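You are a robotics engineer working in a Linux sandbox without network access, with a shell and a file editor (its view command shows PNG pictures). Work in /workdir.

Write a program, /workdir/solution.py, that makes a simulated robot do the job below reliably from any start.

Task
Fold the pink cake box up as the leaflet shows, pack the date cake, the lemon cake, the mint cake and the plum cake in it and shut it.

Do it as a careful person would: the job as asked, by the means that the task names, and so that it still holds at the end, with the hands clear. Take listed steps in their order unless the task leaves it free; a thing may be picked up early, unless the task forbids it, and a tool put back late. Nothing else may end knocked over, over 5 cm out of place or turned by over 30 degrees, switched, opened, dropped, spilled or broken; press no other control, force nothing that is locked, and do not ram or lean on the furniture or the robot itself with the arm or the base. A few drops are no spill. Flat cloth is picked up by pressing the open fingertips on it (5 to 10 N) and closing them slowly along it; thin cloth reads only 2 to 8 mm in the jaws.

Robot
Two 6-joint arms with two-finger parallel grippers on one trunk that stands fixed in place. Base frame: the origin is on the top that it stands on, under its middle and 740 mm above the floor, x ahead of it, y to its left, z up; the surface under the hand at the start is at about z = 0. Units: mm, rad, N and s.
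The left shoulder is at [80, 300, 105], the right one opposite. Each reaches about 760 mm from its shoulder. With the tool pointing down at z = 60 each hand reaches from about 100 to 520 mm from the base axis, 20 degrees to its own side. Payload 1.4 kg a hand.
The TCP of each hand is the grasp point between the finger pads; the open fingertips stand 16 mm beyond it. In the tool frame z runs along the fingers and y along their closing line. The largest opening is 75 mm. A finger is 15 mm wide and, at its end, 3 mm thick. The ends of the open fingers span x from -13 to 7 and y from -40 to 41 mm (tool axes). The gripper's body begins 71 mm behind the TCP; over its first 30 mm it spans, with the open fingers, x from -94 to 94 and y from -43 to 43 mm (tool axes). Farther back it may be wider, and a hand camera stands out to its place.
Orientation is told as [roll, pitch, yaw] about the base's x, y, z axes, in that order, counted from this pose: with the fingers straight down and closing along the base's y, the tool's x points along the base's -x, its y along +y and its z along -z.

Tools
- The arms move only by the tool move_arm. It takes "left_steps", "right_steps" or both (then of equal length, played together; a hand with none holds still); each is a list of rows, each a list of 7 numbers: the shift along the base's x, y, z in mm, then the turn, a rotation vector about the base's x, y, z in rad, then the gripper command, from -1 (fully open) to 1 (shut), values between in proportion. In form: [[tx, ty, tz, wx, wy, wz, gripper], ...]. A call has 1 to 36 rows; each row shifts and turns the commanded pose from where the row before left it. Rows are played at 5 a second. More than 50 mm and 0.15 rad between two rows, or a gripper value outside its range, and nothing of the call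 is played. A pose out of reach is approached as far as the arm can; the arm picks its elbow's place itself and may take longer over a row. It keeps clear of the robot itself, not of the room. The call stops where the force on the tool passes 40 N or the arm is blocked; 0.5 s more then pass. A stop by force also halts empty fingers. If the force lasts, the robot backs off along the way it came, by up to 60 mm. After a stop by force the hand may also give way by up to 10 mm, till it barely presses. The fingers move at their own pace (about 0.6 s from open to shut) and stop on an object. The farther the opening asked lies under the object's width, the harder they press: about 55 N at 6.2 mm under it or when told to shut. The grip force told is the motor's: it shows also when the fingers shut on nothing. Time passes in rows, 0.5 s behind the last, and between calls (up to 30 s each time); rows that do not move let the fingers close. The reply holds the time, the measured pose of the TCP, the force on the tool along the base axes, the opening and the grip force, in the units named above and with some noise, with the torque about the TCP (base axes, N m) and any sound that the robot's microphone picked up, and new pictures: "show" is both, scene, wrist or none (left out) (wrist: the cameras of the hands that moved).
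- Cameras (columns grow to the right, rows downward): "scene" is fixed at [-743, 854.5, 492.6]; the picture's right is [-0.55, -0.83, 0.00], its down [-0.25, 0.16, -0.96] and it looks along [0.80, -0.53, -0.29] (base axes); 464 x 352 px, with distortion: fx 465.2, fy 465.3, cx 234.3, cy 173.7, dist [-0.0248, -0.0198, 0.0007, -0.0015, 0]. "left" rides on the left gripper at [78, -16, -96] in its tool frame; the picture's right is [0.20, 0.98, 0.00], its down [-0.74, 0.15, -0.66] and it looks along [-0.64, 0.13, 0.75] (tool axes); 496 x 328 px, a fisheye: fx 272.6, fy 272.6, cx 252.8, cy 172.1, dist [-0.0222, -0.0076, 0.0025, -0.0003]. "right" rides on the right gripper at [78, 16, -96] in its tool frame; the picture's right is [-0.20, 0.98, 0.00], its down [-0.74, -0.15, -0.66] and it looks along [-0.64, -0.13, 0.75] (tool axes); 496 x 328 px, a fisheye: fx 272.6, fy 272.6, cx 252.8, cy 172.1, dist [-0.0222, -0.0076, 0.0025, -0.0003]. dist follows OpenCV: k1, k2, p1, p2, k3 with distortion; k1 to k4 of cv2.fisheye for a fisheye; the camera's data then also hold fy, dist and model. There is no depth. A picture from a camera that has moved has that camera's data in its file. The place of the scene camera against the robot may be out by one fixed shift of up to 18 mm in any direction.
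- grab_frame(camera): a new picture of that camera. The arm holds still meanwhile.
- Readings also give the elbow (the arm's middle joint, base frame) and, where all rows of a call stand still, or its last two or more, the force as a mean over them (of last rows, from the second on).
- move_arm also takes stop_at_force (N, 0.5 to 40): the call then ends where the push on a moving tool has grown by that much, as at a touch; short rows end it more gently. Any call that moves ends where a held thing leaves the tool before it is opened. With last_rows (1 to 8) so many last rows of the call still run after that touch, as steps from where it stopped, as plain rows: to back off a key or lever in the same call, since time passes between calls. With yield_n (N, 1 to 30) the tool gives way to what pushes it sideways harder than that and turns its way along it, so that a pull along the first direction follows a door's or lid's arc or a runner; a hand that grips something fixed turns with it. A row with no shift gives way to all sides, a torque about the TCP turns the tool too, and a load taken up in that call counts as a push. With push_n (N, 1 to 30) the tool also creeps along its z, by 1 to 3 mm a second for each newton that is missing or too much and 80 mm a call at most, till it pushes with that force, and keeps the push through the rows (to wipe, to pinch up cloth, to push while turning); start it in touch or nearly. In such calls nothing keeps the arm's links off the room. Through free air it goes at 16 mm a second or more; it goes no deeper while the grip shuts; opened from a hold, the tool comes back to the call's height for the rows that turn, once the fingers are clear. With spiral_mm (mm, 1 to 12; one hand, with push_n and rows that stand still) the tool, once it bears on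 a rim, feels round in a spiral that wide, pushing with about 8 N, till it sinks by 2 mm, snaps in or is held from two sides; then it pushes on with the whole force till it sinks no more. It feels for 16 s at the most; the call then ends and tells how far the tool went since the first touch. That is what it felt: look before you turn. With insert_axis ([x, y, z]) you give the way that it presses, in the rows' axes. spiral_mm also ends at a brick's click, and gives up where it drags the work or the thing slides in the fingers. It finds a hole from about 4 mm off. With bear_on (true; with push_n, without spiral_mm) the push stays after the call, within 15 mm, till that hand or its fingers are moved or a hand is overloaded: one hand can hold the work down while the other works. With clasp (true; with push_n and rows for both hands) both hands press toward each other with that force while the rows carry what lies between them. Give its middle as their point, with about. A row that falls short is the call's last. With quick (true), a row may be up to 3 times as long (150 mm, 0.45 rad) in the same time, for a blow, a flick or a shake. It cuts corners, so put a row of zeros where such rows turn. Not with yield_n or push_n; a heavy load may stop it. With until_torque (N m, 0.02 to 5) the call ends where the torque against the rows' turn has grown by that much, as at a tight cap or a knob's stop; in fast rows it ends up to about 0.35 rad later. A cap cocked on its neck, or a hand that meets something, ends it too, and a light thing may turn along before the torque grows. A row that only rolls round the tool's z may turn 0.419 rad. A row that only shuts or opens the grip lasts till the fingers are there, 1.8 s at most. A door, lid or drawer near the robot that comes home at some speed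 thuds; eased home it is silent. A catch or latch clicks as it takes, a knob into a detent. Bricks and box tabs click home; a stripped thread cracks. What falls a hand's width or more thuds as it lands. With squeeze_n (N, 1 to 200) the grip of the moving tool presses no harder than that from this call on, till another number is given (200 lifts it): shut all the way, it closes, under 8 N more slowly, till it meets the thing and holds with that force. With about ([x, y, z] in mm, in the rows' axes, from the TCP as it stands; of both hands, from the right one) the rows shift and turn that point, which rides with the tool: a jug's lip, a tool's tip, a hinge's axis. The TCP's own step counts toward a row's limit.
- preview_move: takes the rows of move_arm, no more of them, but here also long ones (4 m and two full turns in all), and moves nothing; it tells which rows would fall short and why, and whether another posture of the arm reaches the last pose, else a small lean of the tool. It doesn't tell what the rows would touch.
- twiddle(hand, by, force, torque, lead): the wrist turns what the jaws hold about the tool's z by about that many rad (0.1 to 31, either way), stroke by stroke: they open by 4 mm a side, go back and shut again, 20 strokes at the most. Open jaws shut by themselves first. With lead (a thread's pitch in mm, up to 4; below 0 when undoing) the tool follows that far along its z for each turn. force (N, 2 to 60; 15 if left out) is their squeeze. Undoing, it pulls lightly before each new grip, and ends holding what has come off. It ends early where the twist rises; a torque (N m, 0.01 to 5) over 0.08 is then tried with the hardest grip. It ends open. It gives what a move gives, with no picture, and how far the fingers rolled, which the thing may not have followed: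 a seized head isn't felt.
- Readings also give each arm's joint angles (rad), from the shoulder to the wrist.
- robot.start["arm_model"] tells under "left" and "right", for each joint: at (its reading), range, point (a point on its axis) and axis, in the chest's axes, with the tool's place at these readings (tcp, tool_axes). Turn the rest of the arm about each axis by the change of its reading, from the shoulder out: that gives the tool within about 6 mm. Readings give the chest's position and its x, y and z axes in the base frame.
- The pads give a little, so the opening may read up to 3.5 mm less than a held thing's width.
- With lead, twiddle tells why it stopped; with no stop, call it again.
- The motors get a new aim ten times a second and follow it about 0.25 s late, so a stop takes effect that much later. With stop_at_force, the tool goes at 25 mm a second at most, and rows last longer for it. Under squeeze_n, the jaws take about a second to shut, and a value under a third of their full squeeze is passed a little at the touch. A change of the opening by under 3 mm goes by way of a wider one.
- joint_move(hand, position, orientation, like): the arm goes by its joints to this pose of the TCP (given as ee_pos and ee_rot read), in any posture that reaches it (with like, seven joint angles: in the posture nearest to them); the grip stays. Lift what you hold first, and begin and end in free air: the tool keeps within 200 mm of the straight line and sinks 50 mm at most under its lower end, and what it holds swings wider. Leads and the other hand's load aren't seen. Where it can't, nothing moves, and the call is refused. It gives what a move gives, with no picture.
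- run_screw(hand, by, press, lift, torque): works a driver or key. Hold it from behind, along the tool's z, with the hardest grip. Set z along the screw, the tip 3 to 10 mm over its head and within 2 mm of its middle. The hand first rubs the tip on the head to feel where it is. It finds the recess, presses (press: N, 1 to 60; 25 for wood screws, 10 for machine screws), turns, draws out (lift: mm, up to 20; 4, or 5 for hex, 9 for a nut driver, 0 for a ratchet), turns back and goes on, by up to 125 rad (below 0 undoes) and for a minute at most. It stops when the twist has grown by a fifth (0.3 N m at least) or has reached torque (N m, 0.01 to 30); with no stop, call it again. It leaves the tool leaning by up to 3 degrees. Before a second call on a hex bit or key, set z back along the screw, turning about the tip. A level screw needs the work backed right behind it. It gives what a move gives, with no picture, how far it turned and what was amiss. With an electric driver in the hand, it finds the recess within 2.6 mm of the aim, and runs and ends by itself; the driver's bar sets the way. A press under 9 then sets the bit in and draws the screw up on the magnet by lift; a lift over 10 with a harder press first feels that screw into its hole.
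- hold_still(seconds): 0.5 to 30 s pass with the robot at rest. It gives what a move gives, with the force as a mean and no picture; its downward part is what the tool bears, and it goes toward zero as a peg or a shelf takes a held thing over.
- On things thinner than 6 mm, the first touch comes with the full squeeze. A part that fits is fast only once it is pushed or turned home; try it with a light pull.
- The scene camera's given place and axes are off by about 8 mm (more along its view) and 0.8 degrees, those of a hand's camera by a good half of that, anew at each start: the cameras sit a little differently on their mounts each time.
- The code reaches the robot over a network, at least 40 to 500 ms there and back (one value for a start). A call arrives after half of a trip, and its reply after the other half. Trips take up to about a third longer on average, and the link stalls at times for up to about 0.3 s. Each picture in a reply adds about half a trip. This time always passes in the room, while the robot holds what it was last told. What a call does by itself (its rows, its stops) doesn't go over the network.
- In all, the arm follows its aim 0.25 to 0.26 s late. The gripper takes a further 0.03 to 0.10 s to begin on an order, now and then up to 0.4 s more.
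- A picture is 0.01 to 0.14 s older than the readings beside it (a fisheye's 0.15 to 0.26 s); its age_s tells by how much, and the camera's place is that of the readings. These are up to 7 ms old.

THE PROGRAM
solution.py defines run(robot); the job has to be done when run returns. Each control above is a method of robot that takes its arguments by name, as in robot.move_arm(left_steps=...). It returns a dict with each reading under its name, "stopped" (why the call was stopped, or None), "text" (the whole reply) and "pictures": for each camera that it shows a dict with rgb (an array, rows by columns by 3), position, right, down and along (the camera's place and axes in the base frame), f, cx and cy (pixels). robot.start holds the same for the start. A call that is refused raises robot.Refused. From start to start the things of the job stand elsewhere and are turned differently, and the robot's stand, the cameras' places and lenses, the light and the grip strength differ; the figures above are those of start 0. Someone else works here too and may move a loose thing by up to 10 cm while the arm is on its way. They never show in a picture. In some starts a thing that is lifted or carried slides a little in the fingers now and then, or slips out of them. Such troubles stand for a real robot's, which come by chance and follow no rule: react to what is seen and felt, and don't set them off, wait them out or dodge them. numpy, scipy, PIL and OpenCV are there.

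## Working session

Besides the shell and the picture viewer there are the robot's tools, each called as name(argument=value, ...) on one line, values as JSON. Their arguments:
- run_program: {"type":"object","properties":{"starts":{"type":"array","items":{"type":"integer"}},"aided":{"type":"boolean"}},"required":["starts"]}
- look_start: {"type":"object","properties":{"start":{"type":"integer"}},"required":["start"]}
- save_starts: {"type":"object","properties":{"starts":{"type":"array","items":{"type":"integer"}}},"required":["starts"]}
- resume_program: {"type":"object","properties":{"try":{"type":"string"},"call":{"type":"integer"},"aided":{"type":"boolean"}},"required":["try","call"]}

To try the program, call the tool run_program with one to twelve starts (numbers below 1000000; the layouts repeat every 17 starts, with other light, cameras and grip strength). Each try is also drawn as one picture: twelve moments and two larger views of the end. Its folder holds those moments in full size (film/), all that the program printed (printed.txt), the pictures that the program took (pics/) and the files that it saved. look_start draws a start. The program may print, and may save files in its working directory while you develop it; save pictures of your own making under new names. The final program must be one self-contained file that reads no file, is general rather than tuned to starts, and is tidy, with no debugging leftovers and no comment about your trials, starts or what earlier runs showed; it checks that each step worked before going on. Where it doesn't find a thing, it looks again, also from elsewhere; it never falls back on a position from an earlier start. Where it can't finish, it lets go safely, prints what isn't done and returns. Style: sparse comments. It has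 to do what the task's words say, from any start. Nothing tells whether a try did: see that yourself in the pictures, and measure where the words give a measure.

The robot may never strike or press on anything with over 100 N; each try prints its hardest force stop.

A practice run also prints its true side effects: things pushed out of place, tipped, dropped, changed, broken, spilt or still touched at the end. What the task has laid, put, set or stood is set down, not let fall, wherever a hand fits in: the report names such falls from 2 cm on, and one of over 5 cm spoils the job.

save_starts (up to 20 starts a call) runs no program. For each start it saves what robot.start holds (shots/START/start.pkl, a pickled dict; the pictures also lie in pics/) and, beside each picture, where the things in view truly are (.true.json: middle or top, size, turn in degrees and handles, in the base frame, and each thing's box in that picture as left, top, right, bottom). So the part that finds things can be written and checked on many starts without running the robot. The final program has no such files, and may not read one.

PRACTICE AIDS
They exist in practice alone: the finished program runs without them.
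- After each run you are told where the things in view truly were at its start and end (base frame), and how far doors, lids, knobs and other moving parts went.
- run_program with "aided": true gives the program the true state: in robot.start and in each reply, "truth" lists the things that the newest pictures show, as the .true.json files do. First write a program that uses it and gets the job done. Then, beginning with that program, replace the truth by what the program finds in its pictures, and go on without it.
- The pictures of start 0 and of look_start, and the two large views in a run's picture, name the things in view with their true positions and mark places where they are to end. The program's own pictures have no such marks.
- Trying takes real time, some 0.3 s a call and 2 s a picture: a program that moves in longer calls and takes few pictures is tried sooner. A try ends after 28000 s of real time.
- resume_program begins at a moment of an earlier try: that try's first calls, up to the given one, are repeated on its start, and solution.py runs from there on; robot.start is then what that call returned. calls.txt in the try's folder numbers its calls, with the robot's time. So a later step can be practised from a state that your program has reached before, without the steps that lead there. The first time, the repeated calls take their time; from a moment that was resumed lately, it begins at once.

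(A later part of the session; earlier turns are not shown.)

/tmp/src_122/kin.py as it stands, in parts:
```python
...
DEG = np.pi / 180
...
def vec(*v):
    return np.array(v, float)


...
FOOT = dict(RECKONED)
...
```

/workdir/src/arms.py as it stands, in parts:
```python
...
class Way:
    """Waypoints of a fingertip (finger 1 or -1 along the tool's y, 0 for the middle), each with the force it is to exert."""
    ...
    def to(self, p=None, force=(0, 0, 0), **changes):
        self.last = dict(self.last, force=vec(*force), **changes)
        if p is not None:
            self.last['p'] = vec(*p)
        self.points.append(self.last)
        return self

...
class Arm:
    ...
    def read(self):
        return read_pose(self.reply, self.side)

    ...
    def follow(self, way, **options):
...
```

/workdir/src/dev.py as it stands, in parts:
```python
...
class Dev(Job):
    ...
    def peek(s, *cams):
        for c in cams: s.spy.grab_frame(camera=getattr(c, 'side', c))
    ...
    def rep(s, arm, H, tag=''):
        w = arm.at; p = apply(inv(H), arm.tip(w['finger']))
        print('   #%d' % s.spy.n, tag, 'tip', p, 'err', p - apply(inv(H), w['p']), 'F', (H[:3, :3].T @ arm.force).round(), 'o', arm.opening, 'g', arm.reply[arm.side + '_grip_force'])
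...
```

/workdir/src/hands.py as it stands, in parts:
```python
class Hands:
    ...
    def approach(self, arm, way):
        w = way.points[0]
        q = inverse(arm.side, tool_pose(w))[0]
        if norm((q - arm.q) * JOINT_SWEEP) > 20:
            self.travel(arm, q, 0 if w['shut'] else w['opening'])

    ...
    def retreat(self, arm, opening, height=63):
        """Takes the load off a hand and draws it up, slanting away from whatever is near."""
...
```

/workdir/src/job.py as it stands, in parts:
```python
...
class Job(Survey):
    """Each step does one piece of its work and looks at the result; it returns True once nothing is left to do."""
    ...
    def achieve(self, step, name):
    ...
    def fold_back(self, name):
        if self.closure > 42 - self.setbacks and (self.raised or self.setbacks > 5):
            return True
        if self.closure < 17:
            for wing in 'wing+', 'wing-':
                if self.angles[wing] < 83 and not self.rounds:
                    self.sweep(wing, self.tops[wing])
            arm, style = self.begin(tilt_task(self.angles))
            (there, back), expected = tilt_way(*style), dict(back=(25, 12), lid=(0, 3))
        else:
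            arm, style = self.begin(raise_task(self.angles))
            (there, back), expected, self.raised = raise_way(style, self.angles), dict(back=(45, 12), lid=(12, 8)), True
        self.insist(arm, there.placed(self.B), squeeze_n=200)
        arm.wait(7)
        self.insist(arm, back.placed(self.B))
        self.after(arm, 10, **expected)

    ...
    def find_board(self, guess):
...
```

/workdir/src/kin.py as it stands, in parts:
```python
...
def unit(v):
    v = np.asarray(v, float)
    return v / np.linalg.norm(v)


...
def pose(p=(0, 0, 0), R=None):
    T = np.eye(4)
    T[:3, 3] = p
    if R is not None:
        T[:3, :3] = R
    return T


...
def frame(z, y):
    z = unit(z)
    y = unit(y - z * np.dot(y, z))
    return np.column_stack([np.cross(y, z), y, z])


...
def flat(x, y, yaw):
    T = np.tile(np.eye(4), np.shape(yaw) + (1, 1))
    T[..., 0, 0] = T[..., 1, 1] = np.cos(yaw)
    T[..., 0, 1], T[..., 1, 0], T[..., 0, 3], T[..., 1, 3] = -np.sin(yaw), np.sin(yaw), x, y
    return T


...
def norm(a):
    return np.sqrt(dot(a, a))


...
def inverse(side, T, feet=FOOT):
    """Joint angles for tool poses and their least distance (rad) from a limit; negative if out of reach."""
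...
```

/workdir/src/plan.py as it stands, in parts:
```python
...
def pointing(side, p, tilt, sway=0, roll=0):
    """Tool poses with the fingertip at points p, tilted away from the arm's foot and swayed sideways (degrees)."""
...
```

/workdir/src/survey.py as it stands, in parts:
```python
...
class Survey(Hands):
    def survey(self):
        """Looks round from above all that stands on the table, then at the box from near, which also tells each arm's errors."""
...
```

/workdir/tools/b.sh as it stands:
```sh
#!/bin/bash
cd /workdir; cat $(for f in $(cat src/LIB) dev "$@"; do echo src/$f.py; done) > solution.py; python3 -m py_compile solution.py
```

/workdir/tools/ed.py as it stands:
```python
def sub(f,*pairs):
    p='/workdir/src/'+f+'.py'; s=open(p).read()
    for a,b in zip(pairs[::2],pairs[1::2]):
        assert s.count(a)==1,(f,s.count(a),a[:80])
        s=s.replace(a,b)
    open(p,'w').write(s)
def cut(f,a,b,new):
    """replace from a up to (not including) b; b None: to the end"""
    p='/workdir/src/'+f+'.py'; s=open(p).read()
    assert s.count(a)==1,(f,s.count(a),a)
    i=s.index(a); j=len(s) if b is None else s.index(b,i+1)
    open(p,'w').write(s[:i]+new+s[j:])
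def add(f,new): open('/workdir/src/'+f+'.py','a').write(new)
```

```bash
cd /workdir; cat src/kin.py src/room.py
```

```text
import re
import time
from contextlib import suppress
from functools import reduce
from itertools import product

import numpy as np
import cv2
from scipy import ndimage
from scipy.optimize import least_squares
from scipy.spatial import ConvexHull
from scipy.spatial.distance import cdist
from scipy.spatial.transform import Rotation

DEG = np.pi / 180
X, Y, Z = np.eye(3)
DOWN = np.diag([-1.0, 1.0, -1.0])
SIGN = {'left': 1, 'right': -1}
OTHER = {'left': 'right', 'right': 'left'}


def vec(*v):
    return np.array(v, float)


def unit(v):
    v = np.asarray(v, float)
    return v / np.linalg.norm(v)


def wrap(a):
    return (a + np.pi) % (2 * np.pi) - np.pi


def rot(v):
    return cv2.Rodrigues(np.asarray(v, float))[0]


def rotvec(R):
    return Rotation.from_matrix(R).as_rotvec()


def pose(p=(0, 0, 0), R=None):
    T = np.eye(4)
    T[:3, 3] = p
    if R is not None:
        T[:3, :3] = R
    return T


def inv(T):
    return pose(-T[:3, :3].T @ T[:3, 3], T[:3, :3].T)


def apply(T, p):
    return np.asarray(p, float) @ np.swapaxes(T[..., :3, :3], -1, -2) + (T[:3, 3] if T.ndim == 2 else T[..., None, :3, 3])


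def turn_about(point, v):
    R = rot(v)
    return pose(point - R @ point, R)


def frame(z, y):
    z = unit(z)
    y = unit(y - z * np.dot(y, z))
    return np.column_stack([np.cross(y, z), y, z])


def blend(A, B, s):
    R = rot(s * rotvec(B[:3, :3] @ A[:3, :3].T)) @ A[:3, :3]
    return pose(A[:3, 3] + s * (B[:3, 3] - A[:3, 3]), R)


def flat(x, y, yaw):
    T = np.tile(np.eye(4), np.shape(yaw) + (1, 1))
    T[..., 0, 0] = T[..., 1, 1] = np.cos(yaw)
    T[..., 0, 1], T[..., 1, 0], T[..., 0, 3], T[..., 1, 3] = -np.sin(yaw), np.sin(yaw), x, y
    return T


def heading(T):
    return np.arctan2(T[..., 1, 0], T[..., 0, 0])


def dot(a, b):
    return np.einsum('...i,...i', a, b)


def norm(a):
    return np.sqrt(dot(a, a))


Q_LO = vec(-2.58, -1.535, 0.30, -1.535, 0.035, -2.059)
Q_HI = vec(3.01, 2.059, 3.054, 1.535, 3.106, 2.059)
UPPER, FORE, FORE_RISE, WRIST, HAND, HAND_OFFSET = 264.0, 245.0, 60.0, 74.0, 166.3, 44.0
# Where the arms' feet stand by the robot's own reckoning, and by what the cameras have told so far
RECKONED = {side: vec(60, 300 * s, 105) for side, s in SIGN.items()}
FOOT = dict(RECKONED)
STIFFNESS = vec(80, 80, 80, 10, 10, 10) * 1000
UNREAD_GIVE = 0.115
FRICTION_LAG = vec(0.4, 0.65, 0.65, 0.45, 0.5, 0.45) * DEG


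def forward(side, q, feet=FOOT):
    """Tool poses, joint points and joint axes for any array of joint angles."""
    s = SIGN[side]
    q = np.moveaxis(np.asarray(q, float), -1, 0)[..., None]
    out = np.cos(q[0]) * X - s * np.sin(q[0]) * Y
    across = np.cos(q[0]) * Y + s * np.sin(q[0]) * X

    def link(angle):
        return np.sin(angle) * out + np.cos(angle) * Z

    fore, last = q[1] + q[2], q[1] + q[2] + q[3]
    shoulder = feet[side] + 20 * out
    elbow = shoulder + UPPER * link(q[1])
    wrist = elbow + FORE * link(fore) + FORE_RISE * link(fore - np.pi / 2)
    hand = wrist + WRIST * link(last)
    up = link(last - np.pi / 2)
    z = np.sin(q[4]) * link(last) - s * np.cos(q[4]) * across
    level = s * np.cos(q[4]) * link(last) + np.sin(q[4]) * across
    x = -np.cos(q[5]) * up - s * np.sin(q[5]) * level
    y = np.cos(q[5]) * level - s * np.sin(q[5]) * up
    T = np.zeros(z.shape[:-1] + (4, 4))
    T[..., :3, :] = np.stack([x, y, z, hand + HAND * z + HAND_OFFSET * x], -1)
    T[..., 3, 3] = 1
    return (T, np.stack([shoulder - 20 * out, shoulder, elbow, wrist, hand, hand], -2),
            np.stack([0 * z - s * Z, across, across, across, s * up, -s * z], -2))


def inverse(side, T, feet=FOOT):
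    """Joint angles for tool poses and their least distance (rad) from a limit; negative if out of reach."""
    s = SIGN[side]
    x, y, z, p = np.moveaxis(T[..., :3, :], -1, 0)
    hand = p - HAND * z - HAND_OFFSET * x - feet[side]
    az = np.arctan2(hand[..., 1], hand[..., 0])
    cos, sin = np.cos(az)[..., None], np.sin(az)[..., None]
    out, across = cos * X + sin * Y, cos * Y - sin * X
    pitch = np.pi / 2 - np.arctan2(dot(z, out), -z[..., 2])
    swing = np.arcsin(np.clip(dot(z, across), -1, 1))
    up = out * np.sin(pitch)[..., None] + Z * np.cos(pitch)[..., None]
    roll = np.arctan2(dot(y, up), -dot(x, up))
    r, h = dot(hand, out) - 20 - WRIST * np.cos(pitch), hand[..., 2] + WRIST * np.sin(pitch)
    fore, d = np.hypot(FORE, FORE_RISE), np.hypot(r, h)
    bend = np.arccos(np.clip((d * d - UPPER ** 2 - fore ** 2) / (2 * UPPER * fore), -1, 0.98))
    q2 = np.arctan2(r, h) - np.arctan2(fore * np.sin(bend), UPPER + fore * np.cos(bend))
    q3 = bend + np.arctan2(FORE_RISE, FORE)
    q = np.stack([-s * az, q2, q3, pitch - q2 - q3 + np.pi / 2, np.pi / 2 + s * swing, -s * roll], -1)
    return q, np.minimum(np.minimum(q - Q_LO, Q_HI - q).min(-1), (UPPER + fore - 6 - d) / 50)


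def jacobian(side, q, point=None):
    T, points, axes = forward(side, q)
    point = T[..., :3, 3] if point is None else point
    return np.concatenate([np.cross(axes, point[..., None, :] - points), axes], -1)


def read_pose(reply, side):
    return pose(reply[side + '_ee_pos'], Rotation.from_euler('xyz', reply[side + '_ee_rot']).as_matrix() @ DOWN)


def sag(side, q):
    """How far the hand's weight bends the joints beyond their readings."""
    return jacobian(side, q, apply(forward(side, q)[0], vec(-40, 0, -125)))[:, 2] * -14 * UNREAD_GIVE / STIFFNESS


def climb(score, start, spread, rounds=9, tries=400, keep=12):
    """Random search that narrows round by round; score takes rows of values and the width of the search (1 at first)."""
    rng, pool = np.random.default_rng(0), np.atleast_2d(start)
    for width in 0.62 ** np.arange(rounds):
        pool = np.vstack([pool, rng.choice(pool, tries) + rng.normal(size=(tries, pool.shape[1])) * spread * width])
        scores = score(pool, width)
        pool = pool[np.argsort(-scores)[:keep]]
    return pool[0], scores.max()


# Spheres that cover the hand (x, y, z, radius in the tool's frame; last column: which finger it rides on)
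HAND_SPHERES = np.array(
    [(x, f * y, z, r, f) for f in (1, -1) for x, y, z, r in (
        (0, 2, 11, 5), (-7, 3, -1, 11), (-4, 6, -20, 11), (-28, 5, -22, 12), (-4, 9, -44, 14), (-54, 10, -51, 19))]
    + [(x, y, -80, 26, 0) for x in (-12, -72) for y in (-22, 22)]
    + [(-44, 0, -125, 38, 0), (20, 0, -108, 12, 0), (48, 0, -102, 14, 0)], float)
ARM_RADII = vec(34, 34, 36, 49, 42, 32, 32, 42, 42, 43)
RADII = np.r_[HAND_SPHERES[:, 3], 19, ARM_RADII]
WARY_RADII = RADII + np.r_[np.zeros(len(RADII) - 10), 6, 6, 8, 12, 26, 15, 8, 4, 0, 0]
FINGERS = 12


def hand_spheres(T, opening, sign=0):
    local = np.vstack([HAND_SPHERES, (78, -16 * sign, -96, 0, 0)])
    local = local[:, :3] + Y * local[:, 4:] * np.asarray(opening, float)[..., None, None] / 2
    return local @ np.swapaxes(T[..., :3, :3], -1, -2) + T[..., None, :3, 3]


def spheres(side, q, opening):
    """Middles of the spheres that cover an arm; the first FINGERS of them are the fingers."""
    T, points, axes = forward(side, q)
    _, shoulder, elbow, wrist, hand, _ = np.moveaxis(points, -2, 0)
    fore = (wrist - elbow) / np.hypot(FORE, FORE_RISE)
    knee = elbow + 60 * fore + 45 * np.cross(fore, axes[..., 1, :])
    links = ([shoulder + s * (elbow - shoulder) for s in (0.3, 0.52, 0.74, 1)] + [knee + s * (wrist - knee) for s in (0, 0.35, 0.65, 1)]
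             + [hand, hand + 68 * SIGN[side] * axes[..., 4, :]])
    return np.concatenate([hand_spheres(T, opening, SIGN[side]), np.stack(links, -2)], -2)


def from_segment(p, a, b):
    s = np.clip(dot(p - a, b - a) / dot(b - a, b - a), 0, 1)
    return norm(p - a - s[..., None] * (b - a))


def from_block(p, low, high):
    d = np.array([np.maximum(low[i] - p[..., i], p[..., i] - high[i]) for i in range(3)])
    return np.sqrt((np.maximum(d, 0) ** 2).sum(0)) + np.minimum(d.max(0), 0)


def from_stand(p):
    """Distance from the mast and the arms' feet."""
    parts = [from_segment(p, vec(0, 0, 0), vec(0, 0, 45)) - 46, from_segment(p, vec(0, 0, 60), vec(-230, 0, 700)) - 26]
    return np.min(parts + [from_segment(p, foot * (1, 1, 0), foot) - 46 for foot in FOOT.values()], 0)


STAND_BALLS = np.vstack([np.linspace((0, 0, 0, 46), (0, 0, 40, 40), 3), np.linspace((0, 0, 60, 26), (-115, 0, 380, 26), 10)]
                        + [np.linspace((*foot[:2], 0, 55), (*foot, 50), 3) for foot in FOOT.values()])


def from_body(p):
    """Distance from the zone round the stand that the robot keeps its hands out of."""
    p = np.stack([p[..., 0], np.abs(p[..., 1]), p[..., 2]], -1)
    return np.min([from_segment(p, vec(0, 0, 0), vec(0, 0, 45)) - 54, from_segment(p, vec(0, 0, 60), vec(-230, 0, 700)) - 36,
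                   from_segment(p, vec(60, 300, 0), vec(60, 300, 100)) - 71, from_block(p, vec(-140, 195, 0), vec(94, 405, 43)) - 8], 0)


LEAFLET = vec(210, 96.5, 265)
RIDGE = 48.0


def from_leaflet(p, T):
    x, y, z = np.moveaxis(apply(inv(T), p), -1, 0)
    section, ridge = np.stack([y, z], -1), vec(RIDGE, LEAFLET[2] + 15)
    d = np.minimum(*(from_segment(section, vec(s * LEAFLET[1], 0), ridge) for s in (1, -1)))
    d = np.where(z < np.interp(y, [-LEAFLET[1], RIDGE, LEAFLET[1]], [0, ridge[1], 0]), -d, d)
    aside = np.abs(x) - LEAFLET[0]
    return np.hypot(np.maximum(d, 0), np.maximum(aside, 0)) + np.minimum(np.maximum(d, aside), 0)


def from_panels(p, angles, names):
    """Distance of points in the box's frame from the named panels."""
    frames = panel_frames(angles)
    d = np.full(p.shape[:-1], np.inf)
    for name in names:
        outline = np.array(PANELS[name][3])
        d = np.minimum(d, from_block(apply(inv(frames[name]), p), vec(*outline.min(0), 0), vec(*outline.max(0), CARD)))
    return d


def between_arms(a, b):
    """Least clearance of an arm's spheres in each of its postures a from the other arm's in all of its postures b."""
    points = a.reshape(-1, 3)
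    d = np.min([(cdist(balls, points) - WARY_RADII[:, None]).min(0) for balls in b.reshape(-1, len(RADII), 3)], 0)
    return (d.reshape(a.shape[:-1]) - WARY_RADII).min(-1)


BOARD, CAKE = vec(85, 85, 9), vec(26, 26, 22)
CORNERS = np.array([(1, 1, 0), (-1, 1, 0), (-1, -1, 0), (1, -1, 0)], float)


def apart(A, B, half):
    """How far the corners of a square lie apart in two poses."""
    return norm(apply(A, half * CORNERS) - apply(B, half * CORNERS)).max()


def from_cakes(p, cakes):
    return np.min([np.full(p.shape[:-1], np.inf), *(from_block(apply(inv(C), p), -CAKE, CAKE) for C in cakes)], 0)


class Room:
    """What stands on the table. The table itself is taken to reach only as far as things stand on it."""

    def __init__(self, things, belief, hands):
        self.leaflet, self.board, self.cakes = things['leaflet'], things['board'], {name: things[name] for name in FLAVOURS}
        self.belief, self.home, blank = belief, self.board, belief.box(belief.x)[0]
        feet = [foot + 55 * CORNERS for foot in (*FOOT.values(), 0 * X)]
        ground = np.vstack([apply(self.leaflet, CORNERS * LEAFLET), apply(self.board, CORNERS * BOARD), apply(blank, CORNERS * 130), things['table'], *feet])
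        self.table, self.air = (ConvexHull(p[:, :2]).equations for p in (ground, np.vstack([ground, apply(blank, CORNERS * 230), apply(self.board, CORNERS * 125), hands])))

    @staticmethod
    def beyond(p, edges):
        return reduce(np.maximum, (a * p[..., 0] + b * p[..., 1] + c for a, b, c in edges))

    def from_board(self, p):
        return from_block(apply(inv(self.board), p), -BOARD, BOARD)

    def from_goods(self, p):
        d = np.full(p.shape[:-1], 50.0)
        low = p[..., 2] < 100
        d[low] = np.minimum(self.from_board(p[low]), from_cakes(p[low], self.cakes.values()))
        return np.maximum(d, p[..., 2] - BOARD[2] - CAKE[2])

    def gaps(self, P, busy=False):
        """Clearances of an arm's spheres from each kind of thing, the board and its cakes last; busy fingers may touch the table."""
        parts = ((lambda p: from_leaflet(p, self.leaflet) - 10, slice(None)), (lambda p: 55 - self.beyond(p, self.air), slice(None)),
                 (from_body, slice(-10)), (from_stand, slice(-7, None)), (lambda p: p[..., 2], slice(FINGERS * busy, None)), (self.from_goods, slice(-10)))
        return [(distance(P[..., part, :]) - RADII[part]).min(-1) for distance, part in parts]

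    def for_box(self, B, points):
        """Least clearance of the box; flat card slides under the stand and may overhang a little."""
        p = apply(B, points)
        d = np.minimum(np.minimum(from_leaflet(p, self.leaflet) - 4, self.from_goods(p) - 8), 70 - self.beyond(p, self.table))
        return np.minimum(d, np.where(points[:, 2] > 5, from_stand(p), np.inf)).min(-1)
```

```bash
cd /workdir; for r in runs/112_start15 runs/113_start0 runs/114_start15 runs/115_start15 runs/116_start15; do echo == $r; ls $r | tr '\n' ' '; echo; grep -v '^ *$' $r/printed.txt | grep -v -E " see | truth" | head -26 | cut -c1-150; done 2>/dev/null; cat src/t3.py
```

```text
== runs/112_start15
calls.txt film film.png log.pkl marks.pkl pics printed.txt solution.py 
   #32 cake date (780,273,4) z7  true [778. 272.   9.] -173.0 
   #32 cake lemon (689,267,2) z7  true [688. 267.   9.] -177.0 
   #32 cake mint (693,178,8) z8  true [692. 177.   9.] -173.0 
   #32 cake plum (791,175,87) z3  true [782. 182.   9.] 175.0 
      date c(778,272,20)-173 lemon (688,267,20)-177 mint c(692,177,20)-173 plum c(782,182,20)175 cake b(735,225,5)-177
pull date (780,273,4) left 58 80 4 
   #35  tip [ 0.5  2.8 28.4] err [  0.5   5.8 -19.6] F [ 0. -3.  1.] o 0.0 g 43.3
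   #36  tip [-0.1 -1.6  3.5] err [-0.1  1.4  0.5] F [ 0. -0. -1.] o 0.0 g 43.5
   #37  tip [ 0.4 -3.4  4.5] err [ 0.4 -0.4  1.5] F [ 1. -3. -2.] o 0.0 g 43.8
   #38  tip [ 1.5 -3.9  5.3] err [ 1.5 -0.9  2.3] F [ 1. -5. -3.] o 0.0 g 43.7
   #39  tip [-1.7  6.4  5.7] err [-1.7 -0.6  2.7] F [ 0.  5. -3.] o 0.0 g 43.7
   #40  tip [-0.1 16.3  6.4] err [-0.1 -0.7  3.4] F [-2.  6. -2.] o 0.0 g 43.7
      date c(777,272,20)-173 lemon (688,267,20)-177 mint c(692,177,20)-173 plum c(782,182,20)175 cake b(735,225,5)-177
   #42  tip [-1.6 17.7  3. ] err [-1.6  0.7  0. ] F [-1.  1. -1.] o 0.0 g 43.5
   #43  tip [-1.  20.1 35.8] err [ -1.    3.1 -12.2] F [-0. -2.  1.] o 0.0 g 44.0
board r 610.1420554641485 36
   #45  tip [ 0.9 -0.5 69.5] err [ 0.9 -0.5  9.5] F [ 1. -5.  2.] o 0.0 g 43.6
   #46  tip [2.3 0.9 4.4] err [2.3 0.9 4.4] F [ 1. -1. -1.] o 0.0 g 43.5
   #47  tip [0.2 1.5 6.4] err [0.2 1.5 6.4] F [ 0. -0. -2.] o 0.0 g 43.4
   #48  tip [-0.2  1.   6.7] err [-0.2  1.   6.7] F [ 0. -6. -2.] o 0.0 g 43.4
   #49  tip [-0.6 16.1 -2.4] err [-0.6 10.1 -2.4] F [ 1.  2. -4.] o 0.0 g 43.8
      date c(776,272,20)-173 lemon (688,267,20)-177 mint c(692,177,20)-173 plum c(782,182,20)175 cake b(735,225,5)-177
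   #51  tip [-0.7 15.9 -0.9] err [-0.7  9.9 -0.9] F [ 0.  3. -5.] o 0.0 g 43.5
   #52  tip [ 1.2 15.7 -0.2] err [ 1.2  3.7 -0.2] F [ 0.  8. -7.] o 0.0 g 43.8
      date c(776,272,20)-173 lemon (688,267,20)-177 mint c(692,177,20)-173 plum c(782,182,20)175 cake b(735,225,5)-177
   #54  tip [-0.5 17.1 -2. ] err [-0.5  5.1 -2. ] F [-0. -1. -7.] o 0.0 g 43.7
== runs/113_start0
calls.txt film film.png log.pkl marks.pkl pics printed.txt solution.py 
   #30 cake lemon (450,218,41) z17  true [455. 206.   9.] -140.0 
   #30 cake mint (509,151,46) z10  true [513. 138.   9.] -136.0 
   #30 cake plum (579,209,33) z6  true [582. 196.   9.] -148.0 
      cake b(518,201,5)-140
board r 472.39650126060263 10
   #33  tip [-0.3  3.1 49.7] err [ -0.3   3.1 -10.3] F [-0. -1. -1.] o 0.0 g 37.7
   #34  tip [ 0.8  2.5 -1.2] err [ 0.8  2.5 -1.2] F [ 0. -0. -2.] o 0.0 g 37.5
   #35  tip [-0.3  0.7  0.8] err [-0.3  0.7  0.8] F [ -1.  -1. -12.] o 0.0 g 37.3
   #36  tip [1.5 0.3 1.1] err [1.5 0.3 1.1] F [  0.   2. -13.] o 0.0 g 37.7
      cake b(518,201,5)-140
   #38  tip [-0.9 -1.3  1.2] err [-0.9 -1.3  1.2] F [ -1.   6. -14.] o 0.0 g 38.0
      cake b(518,201,4)-140
   #40  tip [0.4 7.9 0.3] err [0.4 7.9 0.3] F [  0.   8. -16.] o 0.0 g 37.4
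      cake b(518,201,5)-140
   #42  tip [-1.3 48.  -1. ] err [-1.3 48.  -1. ] F [  0.   9. -16.] o 0.0 g 36.8
      cake b(494,206,4)-139
   #44  tip [  0.2 100.7   1.3] err [  0.2 100.7   1.3] F [ -1.   5. -13.] o 0.0 g 37.5
      cake b(463,212,5)-139
   #46  tip [ 0.3 53.3 -0.7] err [ 0.3 53.3 -0.7] F [  0.  -1. -10.] o 0.0 g 37.9
   #47  tip [-1.   3.9 -1.4] err [-1.   3.9 -1.4] F [-0. -0.  1.] o 0.0 g 37.5
   #48  tip [-0.5  1.5 60.2] err [-0.5  1.5  0.2] F [-0. -2.  0.] o 0.0 g 37.2
   #50  tip [ -2.1 -21.3  58.3] err [-2.1 -1.3 -1.7] F [1. 1. 1.] o 0.0 g 37.7
   #51  tip [ -0.1 -16.2   2.8] err [-0.1  3.8  2.8] F [ 0.  1. -0.] o 0.0 g 37.5
   #52  tip [ -1.3 -11.5  -0.9] err [-1.3 -6.5 -0.9] F [2. 3. 1.] o 0.0 g 37.3
   #53  tip [-1.2 -6.5 -0.6] err [ -1.2 -11.5  -0.6] F [2. 3. 0.] o 0.0 g 37.4
      cake b(515,204,5)-141
== runs/114_start15
calls.txt film film.png log.pkl marks.pkl pics printed.txt solution.py 
   #32 cake lemon (685,271,2) z10  true [688. 267.   9.] -177.0 
   #32 cake mint (691,181,10) z9  true [692. 177.   9.] -173.0 
   #32 cake plum (790,179,-4) z4  true [782. 182.   9.] 175.0 
      lemon (688,267,20)-177 cake b(735,225,5)-177
[[-366.9 -514.3 -346.3 -207.8 -103.   -12.    24.8   16.2]]
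   #36  tip [ 0.8  3.7 -7.1] err [ 0.8  3.7 -7.1] F [ 0. -1.  2.] o 51.4 g 28.0
   #37  tip [ 0.6  4.7 -6.1] err [ 0.6  4.7 -6.1] F [-0. -4. -0.] o 51.4 g 28.5
   #38  tip [ 0.8  2.9 -3.1] err [ 0.8  2.9 -3.1] F [-0.  2. -6.] o 51.4 g 27.7
   #39  tip [ 0.8  2.2 -2.3] err [ 0.8  2.2 -2.3] F [ 0.  4. -8.] o 51.4 g 27.9
   #40  tip [ 0.5 12.2 -3.7] err [ 0.5 -2.8 -3.7] F [-0.  3. -7.] o 51.4 g 28.5
      lemon (675,273,20)-178 cake b(735,225,5)-177
   #42  tip [ 0.1 27.2 -2.9] err [ 0.1 -2.8 -2.9] F [-0.  6. -7.] o 51.4 g 27.9
      lemon (660,273,20)-178 cake b(735,225,5)-177
   #44  tip [ 0.4 47.9 -3.5] err [ 0.4 -2.1 -3.5] F [-0.  4. -6.] o 51.4 g 28.2
   #45  tip [  0.5  77.7 -13.2] err [  0.5   7.7 -13.2] F [ 0.  2. -7.] o 51.6 g 29.3
      lemon (610,275,11)-178 cake b(735,225,5)-177
   #47  tip [  0.6  80.2 -15.2] err [  0.6  10.2 -15.2] F [-0. -1. -1.] o 51.3 g 28.0
   #48  tip [ -2.   75.8 -10.3] err [ -2.    5.8 -10.3] F [-1.  1.  2.] o 51.3 g 27.9
   #49  tip [ 0.3 71.1 -7. ] err [ 0.3  1.1 -7. ] F [-0.  2.  1.] o 62.3 g 0.0
   #50  tip [ 2.1 71.2 58.4] err [ 2.1  1.2 -7.6] F [-0. -1.  2.] o 62.3 g 0.1
      lemon (616,273,11)-178 cake b(735,225,5)-177
== runs/115_start15
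calls.txt film film.png log.pkl marks.pkl pics printed.txt solution.py 
   #32 cake date (782,277,100) z8  true [778. 272.   9.] -173.0 
   #32 cake lemon (718,248,3) z10  true [715. 245.   9.] -177.0 
      date c(778,272,20)-173 cake b(735,225,5)-177
30 -1 [-0.2  0.9 -0.4]
   #35  tip [-1.   0.4 37.1] err [-1.   0.4  2.1] F [ 1. -3.  0.] o 36.0 g 0.0
   #36  tip [-1.3 -0.9  1.6] err [-1.3 -0.9  1.6] F [-0.  3. -1.] o 36.0 g 0.3
   #37  tip [-0.4 -2.2  2.3] err [-0.4 -2.2  2.3] F [ 1. -0. -2.] o 36.1 g 0.8
   #38  tip [-0.3 -2.8  2.8] err [-0.3 -2.8  2.8] F [-0.  4. -4.] o 36.1 g 0.8
      date c(778,272,20)-173 cake b(735,225,5)-177
   #41  tip [-1.5 10.7  2.3] err [-1.5 -1.3  2.3] F [ 1.  2. -2.] o 36.1 g 1.2
      date c(778,272,20)-173 cake b(735,225,5)-177
   #43  tip [-1.2 24.9 -6.3] err [-1.2  0.9 -6.3] F [ 0.  3. -2.] o 36.1 g 0.6
      date c(778,272,20)-173 cake b(735,225,5)-177
   #45  tip [ -0.3  28.7 -13.6] err [ -0.3   4.7 -13.6] F [ 0.  3. -1.] o 36.0 g 0.1
   #46  tip [ 1.1 24.1 35.8] err [ 1.1  0.1 -9.2] F [-0. -4.  1.] o 36.0 g 0.1
[0.1 0.4 0.4]
   #50  tip [-3.3 -6.7 13. ] err [-3.3 -6.7 13. ] F [ 0. -5. -4.] o 0.2 g 0.1
      date c(788,269,20)-176 cake b(744,221,5)-179
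   #53  tip [-2.5  8.2 12.6] err [-2.5 -6.8 12.6] F [-1.  5. -4.] o 0.2 g 0.1
      date c(788,269,20)-176 cake b(744,221,5)-179
   #55 stopped in row 2 (left hand): the force on the tool passed its limit at 40 N (the readings are from after the stop)
      date c(788,269,20)-176 cake b(744,221,5)-179
== runs/116_start15
calls.txt film film.png log.pkl marks.pkl pics printed.txt solution.py 
cam 65.4 tip 90.2 [-0.6 -1.  -0.7]
cam 33.4 tip 59.4 [-0.3  0.6 -0.3]
cam 21.9 tip 48.2 [ 0.1  0.1 -0.9]
cam 21.9 tip 52.0 [ 2.2  0.4 -7.9]
cam 22.0 tip 58.5 [  4.8   0.1 -14.3]
cam 66.8 tip 93.1 [0.6 0.4 0.4]
   #39  tip [-1.8 -1.7 63. ] err [-1.8 -1.7  3. ] F [ 0. -2.  0.] o 0.0 g 43.7
   #40  tip [ 0.1 10.1  5.3] err [ 0.1 10.1  2.3] F [-1. -4. -9.] o 0.0 g 43.5
   #41  tip [ 0.1  2.3 85.2] err [ 0.1  2.3 -4.8] F [-0. -2.  1.] o 0.0 g 44.1
   #43 cake date (776,275,7) z10  true [778. 272.   9.] -173.0 
   #43 cake lemon (685,269,3) z12  true [688. 267.   9.] -177.0 
  carry lemon left (276,68,-9) tilt 46
   #45 cake date (773,272,8) z10  true [778. 272.   9.] -173.0 
   #45 cake lemon (684,268,3) z10  true [688. 267.   9.] -177.0 
   #45 cake mint (694,177,11) z7  true [692. 177.   9.] -173.0 
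   #45 cake plum (781,184,-5) z8  true [782. 182.   9.] 175.0 
   #51 cake lemon (560,320,-0) z0  true [563. 318.  65.] -180.0 1
   #53 cake lemon (570,317,-4) z-3  true [570. 317.   0.] -179.0 
   #53 cake mint (696,173,12) z5  true [692. 177.   9.] -173.0 
   #55 cake date (783,272,5) z5  true [778. 272.   9.] -173.0 
   #55 cake mint (692,175,6) z10  true [692. 177.   9.] -173.0 
   #55 cake plum (785,181,-6) z6  true [782. 182.   9.] 175.0 
  carry mint left (240,-159,-9) tilt 50
   #57 cake date (785,276,2) z3  true [778. 272.   9.] -173.0 
   #57 cake mint (692,176,8) z7  true [692. 177.   9.] -173.0 
   #57 cake plum (783,181,-7) z5  true [782. 182.   9.] 175.0 

def true_cakes(d):
    T = d.spy.things
    return {n: pose((T[n + ' cake']['centre'][2] - 11) * Z) @ flat(*T[n + ' cake']['centre'][:2], T[n + ' cake']['yaw'] * DEG) for n in ('date', 'lemon', 'mint', 'plum')}

def main(d):
    d.resume(98, 'tuck')
    d.sweep('tuck', 165, (15,))
    d.sweep('wing+', 150, (5,))
    d.sweep('wing-', 145, (30, 30))
    d.mark('flaps')
    arm, style = d.begin(tilt_task(d.angles))
    there, back = tilt_way(*style)
    B = d.B
    d.insist(arm, there.placed(B), squeeze_n=200)
    d.robot.hold_still(seconds=5)
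    d.insist(arm, back.placed(B))
    d.after(arm, 10, back=(25, 12), lid=(0, 5))
    arm, style = d.begin(raise_task(d.angles))
    there, back = push_way(d.angles, 120, *style)
    B = d.B
    arm.follow(there.placed(B))
    d.robot.hold_still(seconds=8)
    arm.follow(back.placed(B))
    d.after(arm, 10, back=(45, 12), lid=(12, 12))
    d.mark('back')
    d.let_go()
    for _ in range(9):
        cakes = true_cakes(d)
        print(*[n + xyh(inv(d.spy.B) @ c) for n, c in cakes.items()])
        left = [n for n in cakes if np.abs(apply(inv(d.B), cakes[n][:3, 3])).max() > 70]
        if not left: break
        n = min(left, key=lambda n: min(norm(cakes[n][:3, 3] - f) for f in FOOT.values()))
        others = [c for k, c in cakes.items() if k != n]
        slots = d.B @ SLOTS; slots = slots[from_cakes(slots[:, :3, 3], others) > 20]
        p = plan_carry(d.room, cakes[n], slots, others)
        if not p:
            sp = free_spots(d.room, others)
            p = plan_carry(d.room, cakes[n], sp, others, -np.abs(norm(sp[:, :3, 3] - FOOT['left']) - 400) / 10)
        if p:
            print(n, p[0], xyh(p[1]), np.arccos(-p[2][2, 2]) / DEG)
            d.carry(*p); d.after(d.arms[p[0]])
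        else:
            p = plan_pull(d.room, cakes[n], others); d.note('pull', p)
            arm = d.arms[p.side]; d.approach(arm, p.way); arm.follow(p.way); d.peek(arm)
    d.mark('packed')
```

```bash
cd /workdir; grep -n "def plan_draw" -A32 /tmp/src_122/cakes.py | cut -c1-200; for r in 122_start16 122_start32 122_start33 123_start15 123_start16 124_start49 124_start50; do echo == $r; grep -E "push|board|carry|END|TROUBLE|draw" runs/$r/printed.txt | tail -22 | cut -c1-170; done
```

```text
152:def plan_draw(room, side):
153-    """A way to hook a corner of the board and draw it nearer, so little that it still lies in its place."""
154-    corners, offers = apply(room.board, BOARD * CORNERS), []
155-    for k, step, tilt, roll, overlap in product(range(4), (1, -1), range(44, 68, 3), (90, -90), (19, 13)):
156-        corner, edge, out = corners[k], unit(corners[(k + step) % 4] - corners[k]), unit((corners[k] - FOOT[side]) * (1, 1, 0))
157-        aside = unit(corner - corners[k - 2])
158-        pull = unit(aside * (edge @ aside) - edge)
159-        length = min(2 * (LEEWAY - norm((room.board - room.home)[:2, 3])), 2.4 * LEEWAY - norm(corner - apply(room.home, BOARD * CORNERS[k])))
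160-        if pull @ out < -0.85 and edge @ out < 0.87 and length > 16:
161-            tip = corner + overlap * edge + 16 * out + 7 * aside + 5 * Z
162-            end, force = tip + (length + 5) * (pull - 0.1 * aside), 3 * pull - 1.2 * aside - 3.2 * Z
163-            way = Way(pointing(side, tip, tilt, 0, roll)[:3, :3]).to(tip + 45 * Z - 12 * out).to(tip + 15 * Z).to(tip, -1.5 * Z, speed=3)
164-            way.to(force=(force - 1.5 * Z) / 2).to(tip + 10 * pull, force).to(end, force).to(force=force / 2).to().to(end + 8 * out + 50 * Z, speed=15)
165-            offers.append((length / 2 - tilt + overlap, way.offered((tilt, roll, overlap, round(length)))))
166-    return easiest(room, side, offers, room.cakes.values(), FINGERS)
== 122_start16
  carry lemon left (29,32,0) tilt 50
  draw #46 (56, 90, 19, 76) seen (740,124,38) kept (731,127,39) true [727.0, 123.0] -142.0
  draw #50 (56, 90, 19, 76) seen (700,120,48) kept (731,127,39) true [692.0, 117.0] -132.0
  carry date left (29,-32,-0) tilt 50
  carry mint left (-35,-32,0) tilt 50
  TROUBLE #85 the plum cake lies out of reach ['pack', 'bring_nearer']
  TROUBLE #90 the plum cake lies out of reach ['pack', 'bring_nearer']
  TROUBLE #102 the plum cake lies out of reach ['pack', 'bring_nearer']
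  TROUBLE #114 the plum cake lies out of reach ['pack', 'bring_nearer']
  TROUBLE #125 the plum cake lies out of reach ['pack', 'bring_nearer']
  TROUBLE #132 the plum cake lies out of reach ['pack', 'bring_nearer']
  TROUBLE #139 the plum cake lies out of reach ['pack', 'bring_nearer']
END ast):
== 122_start32
  carry lemon left (29,32,0) tilt 41
  TROUBLE #35 the lemon cake was missed ['pack', 'carry', 'carry']
  carry lemon left (29,32,0) tilt 41
  carry mint left (29,32,0) tilt 46
  carry mint left (29,32,0) tilt 0
  carry lemon left (29,-32,-0) tilt 46
  TROUBLE #81 the date cake lies out of reach ['pack', 'bring_nearer']
  TROUBLE #86 the date cake lies out of reach ['pack', 'bring_nearer']
  TROUBLE #93 the date cake lies out of reach ['pack', 'bring_nearer']
  TROUBLE #100 the date cake lies out of reach ['pack', 'bring_nearer']
  TROUBLE #107 the date cake lies out of reach ['pack', 'bring_nearer']
  TROUBLE #114 the date cake lies out of reach ['pack', 'bring_nearer']
  TROUBLE #121 the date cake lies out of reach ['pack', 'bring_nearer']
END ast):
== 122_start33
  carry lemon left (29,32,0) tilt 50
  TROUBLE #48 the left arm was stopped in row 11 (left hand): the arm was blocked; the commanded pose is ['pack', 'carry', 'carry', 'lower', 'follow', 'play']
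  carry lemon left (29,32,-0) tilt 50
  carry lemon left (256,7,-21) tilt 50
  carry lemon left (29,32,0) tilt 36
  carry lemon left (29,32,-0) tilt 0
  draw #93 (53, 90, 19, 76) seen (732,125,38) kept (724,119,38) true [727.0, 123.0] -142.0
  draw #97 (53, 90, 19, 76) seen (684,122,46) kept (724,119,38) true [695.0, 116.0] -131.0
  carry date left (29,-32,0) tilt 50
  carry date left (-75,-214,-64) tilt 52
  carry lemon left (29,32,-0) tilt 0
  TROUBLE #157 the date cake lies out of reach ['pack', 'bring_nearer']
  carry date left (29,-32,-0) tilt 50
  carry date left (-35,32,-0) tilt 50
END ast):
== 123_start15
  carry lemon left (29,32,0) tilt 41
  carry mint left (29,-32,-0) tilt 46
  carry date left (280,-29,-17) tilt 52
  board #59 guess (721,230,4) seen (733,225,0) home (721,230,4) true [735.0, 225.0] -177.0
  push (733,225,0) -> (692,151,-10) at [61. 90.] n [-0.  1.] f [-0.4 -0.9] 6 tilt 58 cost 66>34 1s
  board #68 guess (704,173,-7) seen (706,132,-4) home (733,225,0) true [710.0, 135.0] 177.0
  push (706,132,-4) -> (671,231,-5) at [ 30. -92.] n [-0.1 -1. ] f [-0.3  0.9] 7 tilt 57 cost 72>3 1s
  board #77 guess (681,202,-4) seen (707,142,-2) home (733,225,0) true [710.0, 135.0] 177.0
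  push (707,142,-2) -> (668,239,-3) at [ 34. -91.] n [-0. -1.] f [-0.4  0.9] 7 tilt 57 cost 71>3 1s
  board #90 guess (680,210,-2) seen (698,246,-16) home (733,225,0) true [702.0, 243.0] 164.0
  carry date left (272,36,-11) tilt 52
  carry date left (-35,-32,0) tilt 22
  carry plum left (-35,32,0) tilt 52
  board #127 guess (698,246,-16) seen (700,245,-16) home (733,225,0) true [702.0, 243.0] 164.0
  push (700,245,-16) -> (733,224,-1) at [-97.  -9.] n [-1.   0.3] f [ 0.8 -0.6] 4 tilt 30 cost 39>0 1s
  board #133 guess (723,230,-6) seen (712,239,-12) home (733,225,0) true [715.0, 238.0] 168.0
 again restore board #133 t375 cpu52 
  push (712,239,-12) -> (738,224,-1) at [-96. -16.] n [-1.   0.2] f [ 0.8 -0.6] 3 tilt 30 cost 24>0 1s
  board #139 guess (730,228,-4) seen (741,228,-4) home (733,225,0) true [747.0, 233.0] 176.0
 again restore board #139 t390 cpu52 
DONE restore board #139 t390 cpu52 {}
END all done
== 123_start16
  carry lemon left (-35,32,-0) tilt 50
  board #368 guess (712,115,36) seen (725,120,38) home (712,115,36) true [727.0, 123.0] -142.0
  push (725,120,38) -> (739,139,43) at [ -34. -104.] n [-0.8 -0.6] f [0.6 0.8] 2 tilt 48 cost 158>158 0s
  board #375 guess (735,134,42) seen (728,123,38) home (725,120,38) true [727.0, 123.0] -142.0
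  push (728,123,38) -> (733,108,46) at [-104.   33.] n [-0.6  0.8] f [ 0.2 -1. ] 2 tilt 30 cost 163>141 0s
  board #387 guess (732,113,44) seen (737,106,42) home (725,120,38) true [727.0, 123.0] -142.0
  push (737,106,42) -> (752,145,48) at [ -25. -106.] n [-0.7 -0.7] f [0.4 0.9] 3 tilt 55 cost 144>146 0s
  board #401 guess (747,134,46) seen (769,147,51) home (725,120,38) true [768.0, 149.0] -127.0
  TROUBLE #407 no push brings the cake board to a better place ['pack', 'bring_nearer', 'push_board', 'plan_push', 'plan_push']
  TROUBLE #412 no push brings the cake board to a better place ['pack', 'bring_nearer', 'push_board', 'plan_push', 'plan_push']
  TROUBLE #423 no push brings the cake board to a better place ['pack', 'bring_nearer', 'push_board', 'plan_push', 'plan_push']
  TROUBLE #430 no push brings the cake board to a better place ['pack', 'bring_nearer', 'push_board', 'plan_push', 'plan_push']
  TROUBLE #437 no push brings the cake board to a better place ['pack', 'bring_nearer', 'push_board', 'plan_push', 'plan_push']
  TROUBLE #444 no push brings the cake board to a better place ['pack', 'bring_nearer', 'push_board', 'plan_push', 'plan_push']
  TROUBLE #451 no push brings the cake board to a better place ['pack', 'bring_nearer', 'push_board', 'plan_push', 'plan_push']
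END ast):
== 124_start49
  carry lemon left (29,32,-0) tilt 41
  carry mint left (-35,-32,0) tilt 52
  board #363 guess (731,227,3) seen (728,225,4) home (731,227,3) true [735.0, 225.0] -177.0
  push (728,225,4) -> (714,136,4) at [14. 91.] n [-0.1  1. ] f [-0.1 -1. ] 6 tilt 43 cost 129>140 14s
  board #372 guess (719,162,4) seen (737,125,9) home (728,225,4) true [744.0, 127.0] -170.0
  TROUBLE #376 no push brings the cake board to a better place ['pack', 'bring_nearer', 'push_board', 'plan_push', 'plan_push']
  TROUBLE #381 no push brings the cake board to a better place ['pack', 'bring_nearer', 'push_board', 'plan_push', 'plan_push']
  TROUBLE #392 no push brings the cake board to a better place ['pack', 'bring_nearer', 'push_board', 'plan_push', 'plan_push']
  TROUBLE #399 no push brings the cake board to a better place ['pack', 'bring_nearer', 'push_board', 'plan_push', 'plan_push']
  TROUBLE #406 no push brings the cake board to a better place ['pack', 'bring_nearer', 'push_board', 'plan_push', 'plan_push']
  TROUBLE #413 no push brings the cake board to a better place ['pack', 'bring_nearer', 'push_board', 'plan_push', 'plan_push']
  TROUBLE #420 no push brings the cake board to a better place ['pack', 'bring_nearer', 'push_board', 'plan_push', 'plan_push']
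END st recent call last):
== 124_start50
  TROUBLE #223 the right arm was stopped in row 1 (left hand): the held thing left the tool; the commande ['fold_front', 'roll_front', 'lock_front', 'insist', 'insist', '
  carry lemon left (29,32,0) tilt 50
  board #395 guess (727,129,38) seen (720,123,36) home (727,129,38) true [727.0, 123.0] -142.0
  push (720,123,36) -> (653,69,67) at [ 35. 104.] n [0.8 0.6] f [-0.9 -0.4] 9 tilt 54 cost 280>78 12s
  board #403 guess (673,85,58) seen (713,95,48) home (720,123,36) true [718.0, 97.0] -133.0
  carry date left (29,-32,0) tilt 52
  push (713,95,48) -> (678,62,65) at [ 14. 109.] n [0.7 0.7] f [-0.8 -0.6] 5 tilt 47 cost 225>159 7s
  board #426 guess (689,72,60) seen (703,54,64) home (720,123,36) true [707.0, 51.0] -117.0
  push (703,54,64) -> (728,118,47) at [-77. -63.] n [-0.4 -0.9] f [0.2 1. ] 6 tilt 38 cost 214>237 7s
  board #438 guess (720,99,52) seen (749,96,39) home (720,123,36) true [707.0, 51.0] -117.0
  TROUBLE #442 no push brings the cake board to a better place ['pack', 'bring_nearer', 'push_board', 'plan_push', 'plan_push']
  TROUBLE #447 no push brings the cake board to a better place ['pack', 'bring_nearer', 'push_board', 'plan_push', 'plan_push']
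  TROUBLE #458 no push brings the cake board to a better place ['pack', 'bring_nearer', 'push_board', 'plan_push', 'plan_push']
  TROUBLE #465 no push brings the cake board to a better place ['pack', 'bring_nearer', 'push_board', 'plan_push', 'plan_push']
  TROUBLE #472 no push brings the cake board to a better place ['pack', 'bring_nearer', 'push_board', 'plan_push', 'plan_push']
  TROUBLE #479 no push brings the cake board to a better place ['pack', 'bring_nearer', 'push_board', 'plan_push', 'plan_push']
  TROUBLE #486 no push brings the cake board to a better place ['pack', 'bring_nearer', 'push_board', 'plan_push', 'plan_push']
END st recent call last):
```

```bash
cd /workdir; python3 - <<'E'
exec(open('tools/ed.py').read())
sub('job', "dict(back=(25, 12), lid=(0, 3))", "dict(back=(0.6 * style[1] - 12, 12), lid=(0, 3))")
E
cat > src/t3.py <<'E'

def main(d):
    d.survey()
    for k in (1, 2)[:1 + (d.room.board[1, 3] > 180)]:
        d.achieve(Job.pack, k)
    d.find_board(d.room.board)
    arm = d.L
    def true():
        d.spy.quiet = True; d.peek(arm); t = d.spy.things['cake board']; return vec(*t['centre'][:2], 0), t['yaw']
    home = true()[0]
    for N, mu, roll, opening in (8, .5, 0, 0), (8, .5, 90, 0), (8, .5, 0, 30), (5, .6, 0, 0), (11, .5, 0, 0), (8, .25, 0, 0):
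        c, yaw = true(); Bd = flat(*c[:2], yaw * DEG)
        out = unit((c - FOOT['left']) * (1, 1, 0))
        p = c - out * (85 - 22) / np.abs(out @ Bd[:3, :3]).max() + 9 * Z
        r = norm((p - FOOT['left'])[:2])
        tilt = next(t for t in range(10, 60, 2) if inverse('left', pointing('left', p, t, 0, roll))[1] > 0.2)
        R = pointing('left', p, tilt, 0, roll)[:3, :3]; H = pose(p, frame(Z, -out))
        print('drag', N, mu, roll, opening, 'r %.0f tilt %d' % (r, tilt), c[:2], yaw)
        way = Way(R, opening).to(p + 50 * Z - 10 * out)
        try:
            d.approach(arm, way)
            arm.follow(way.to(p + 12 * Z).to(p, -2 * Z, speed=5).to(force=-N * Z).to(force=-N * Z)); d.rep(arm, H)
            f = -N * Z - mu * N * out
            arm.follow(Way(R, opening).to(p - 5 * out, f, speed=3).to(p - 40 * out, f, speed=6).to(force=f)); d.rep(arm, H)
            c2, yaw2 = true(); print('   moved', (c2 - c)[:2], yaw2 - yaw)
            if norm(c2 - home) > 15:
                f = -N * Z + mu * N * out
                arm.follow(Way(R, opening).to(p - 35 * out, f, speed=3).to(p - 5 * out, f, speed=6).to(force=f)); d.rep(arm, H)
                c3, yaw3 = true(); print('   back', (c3 - c2)[:2], yaw3 - yaw2)
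        except Trouble as e: print('TROUBLE', e)
        d.retreat(arm, opening)
    print('END')
E
tools/b.sh t3
```

```text
(no output)
```

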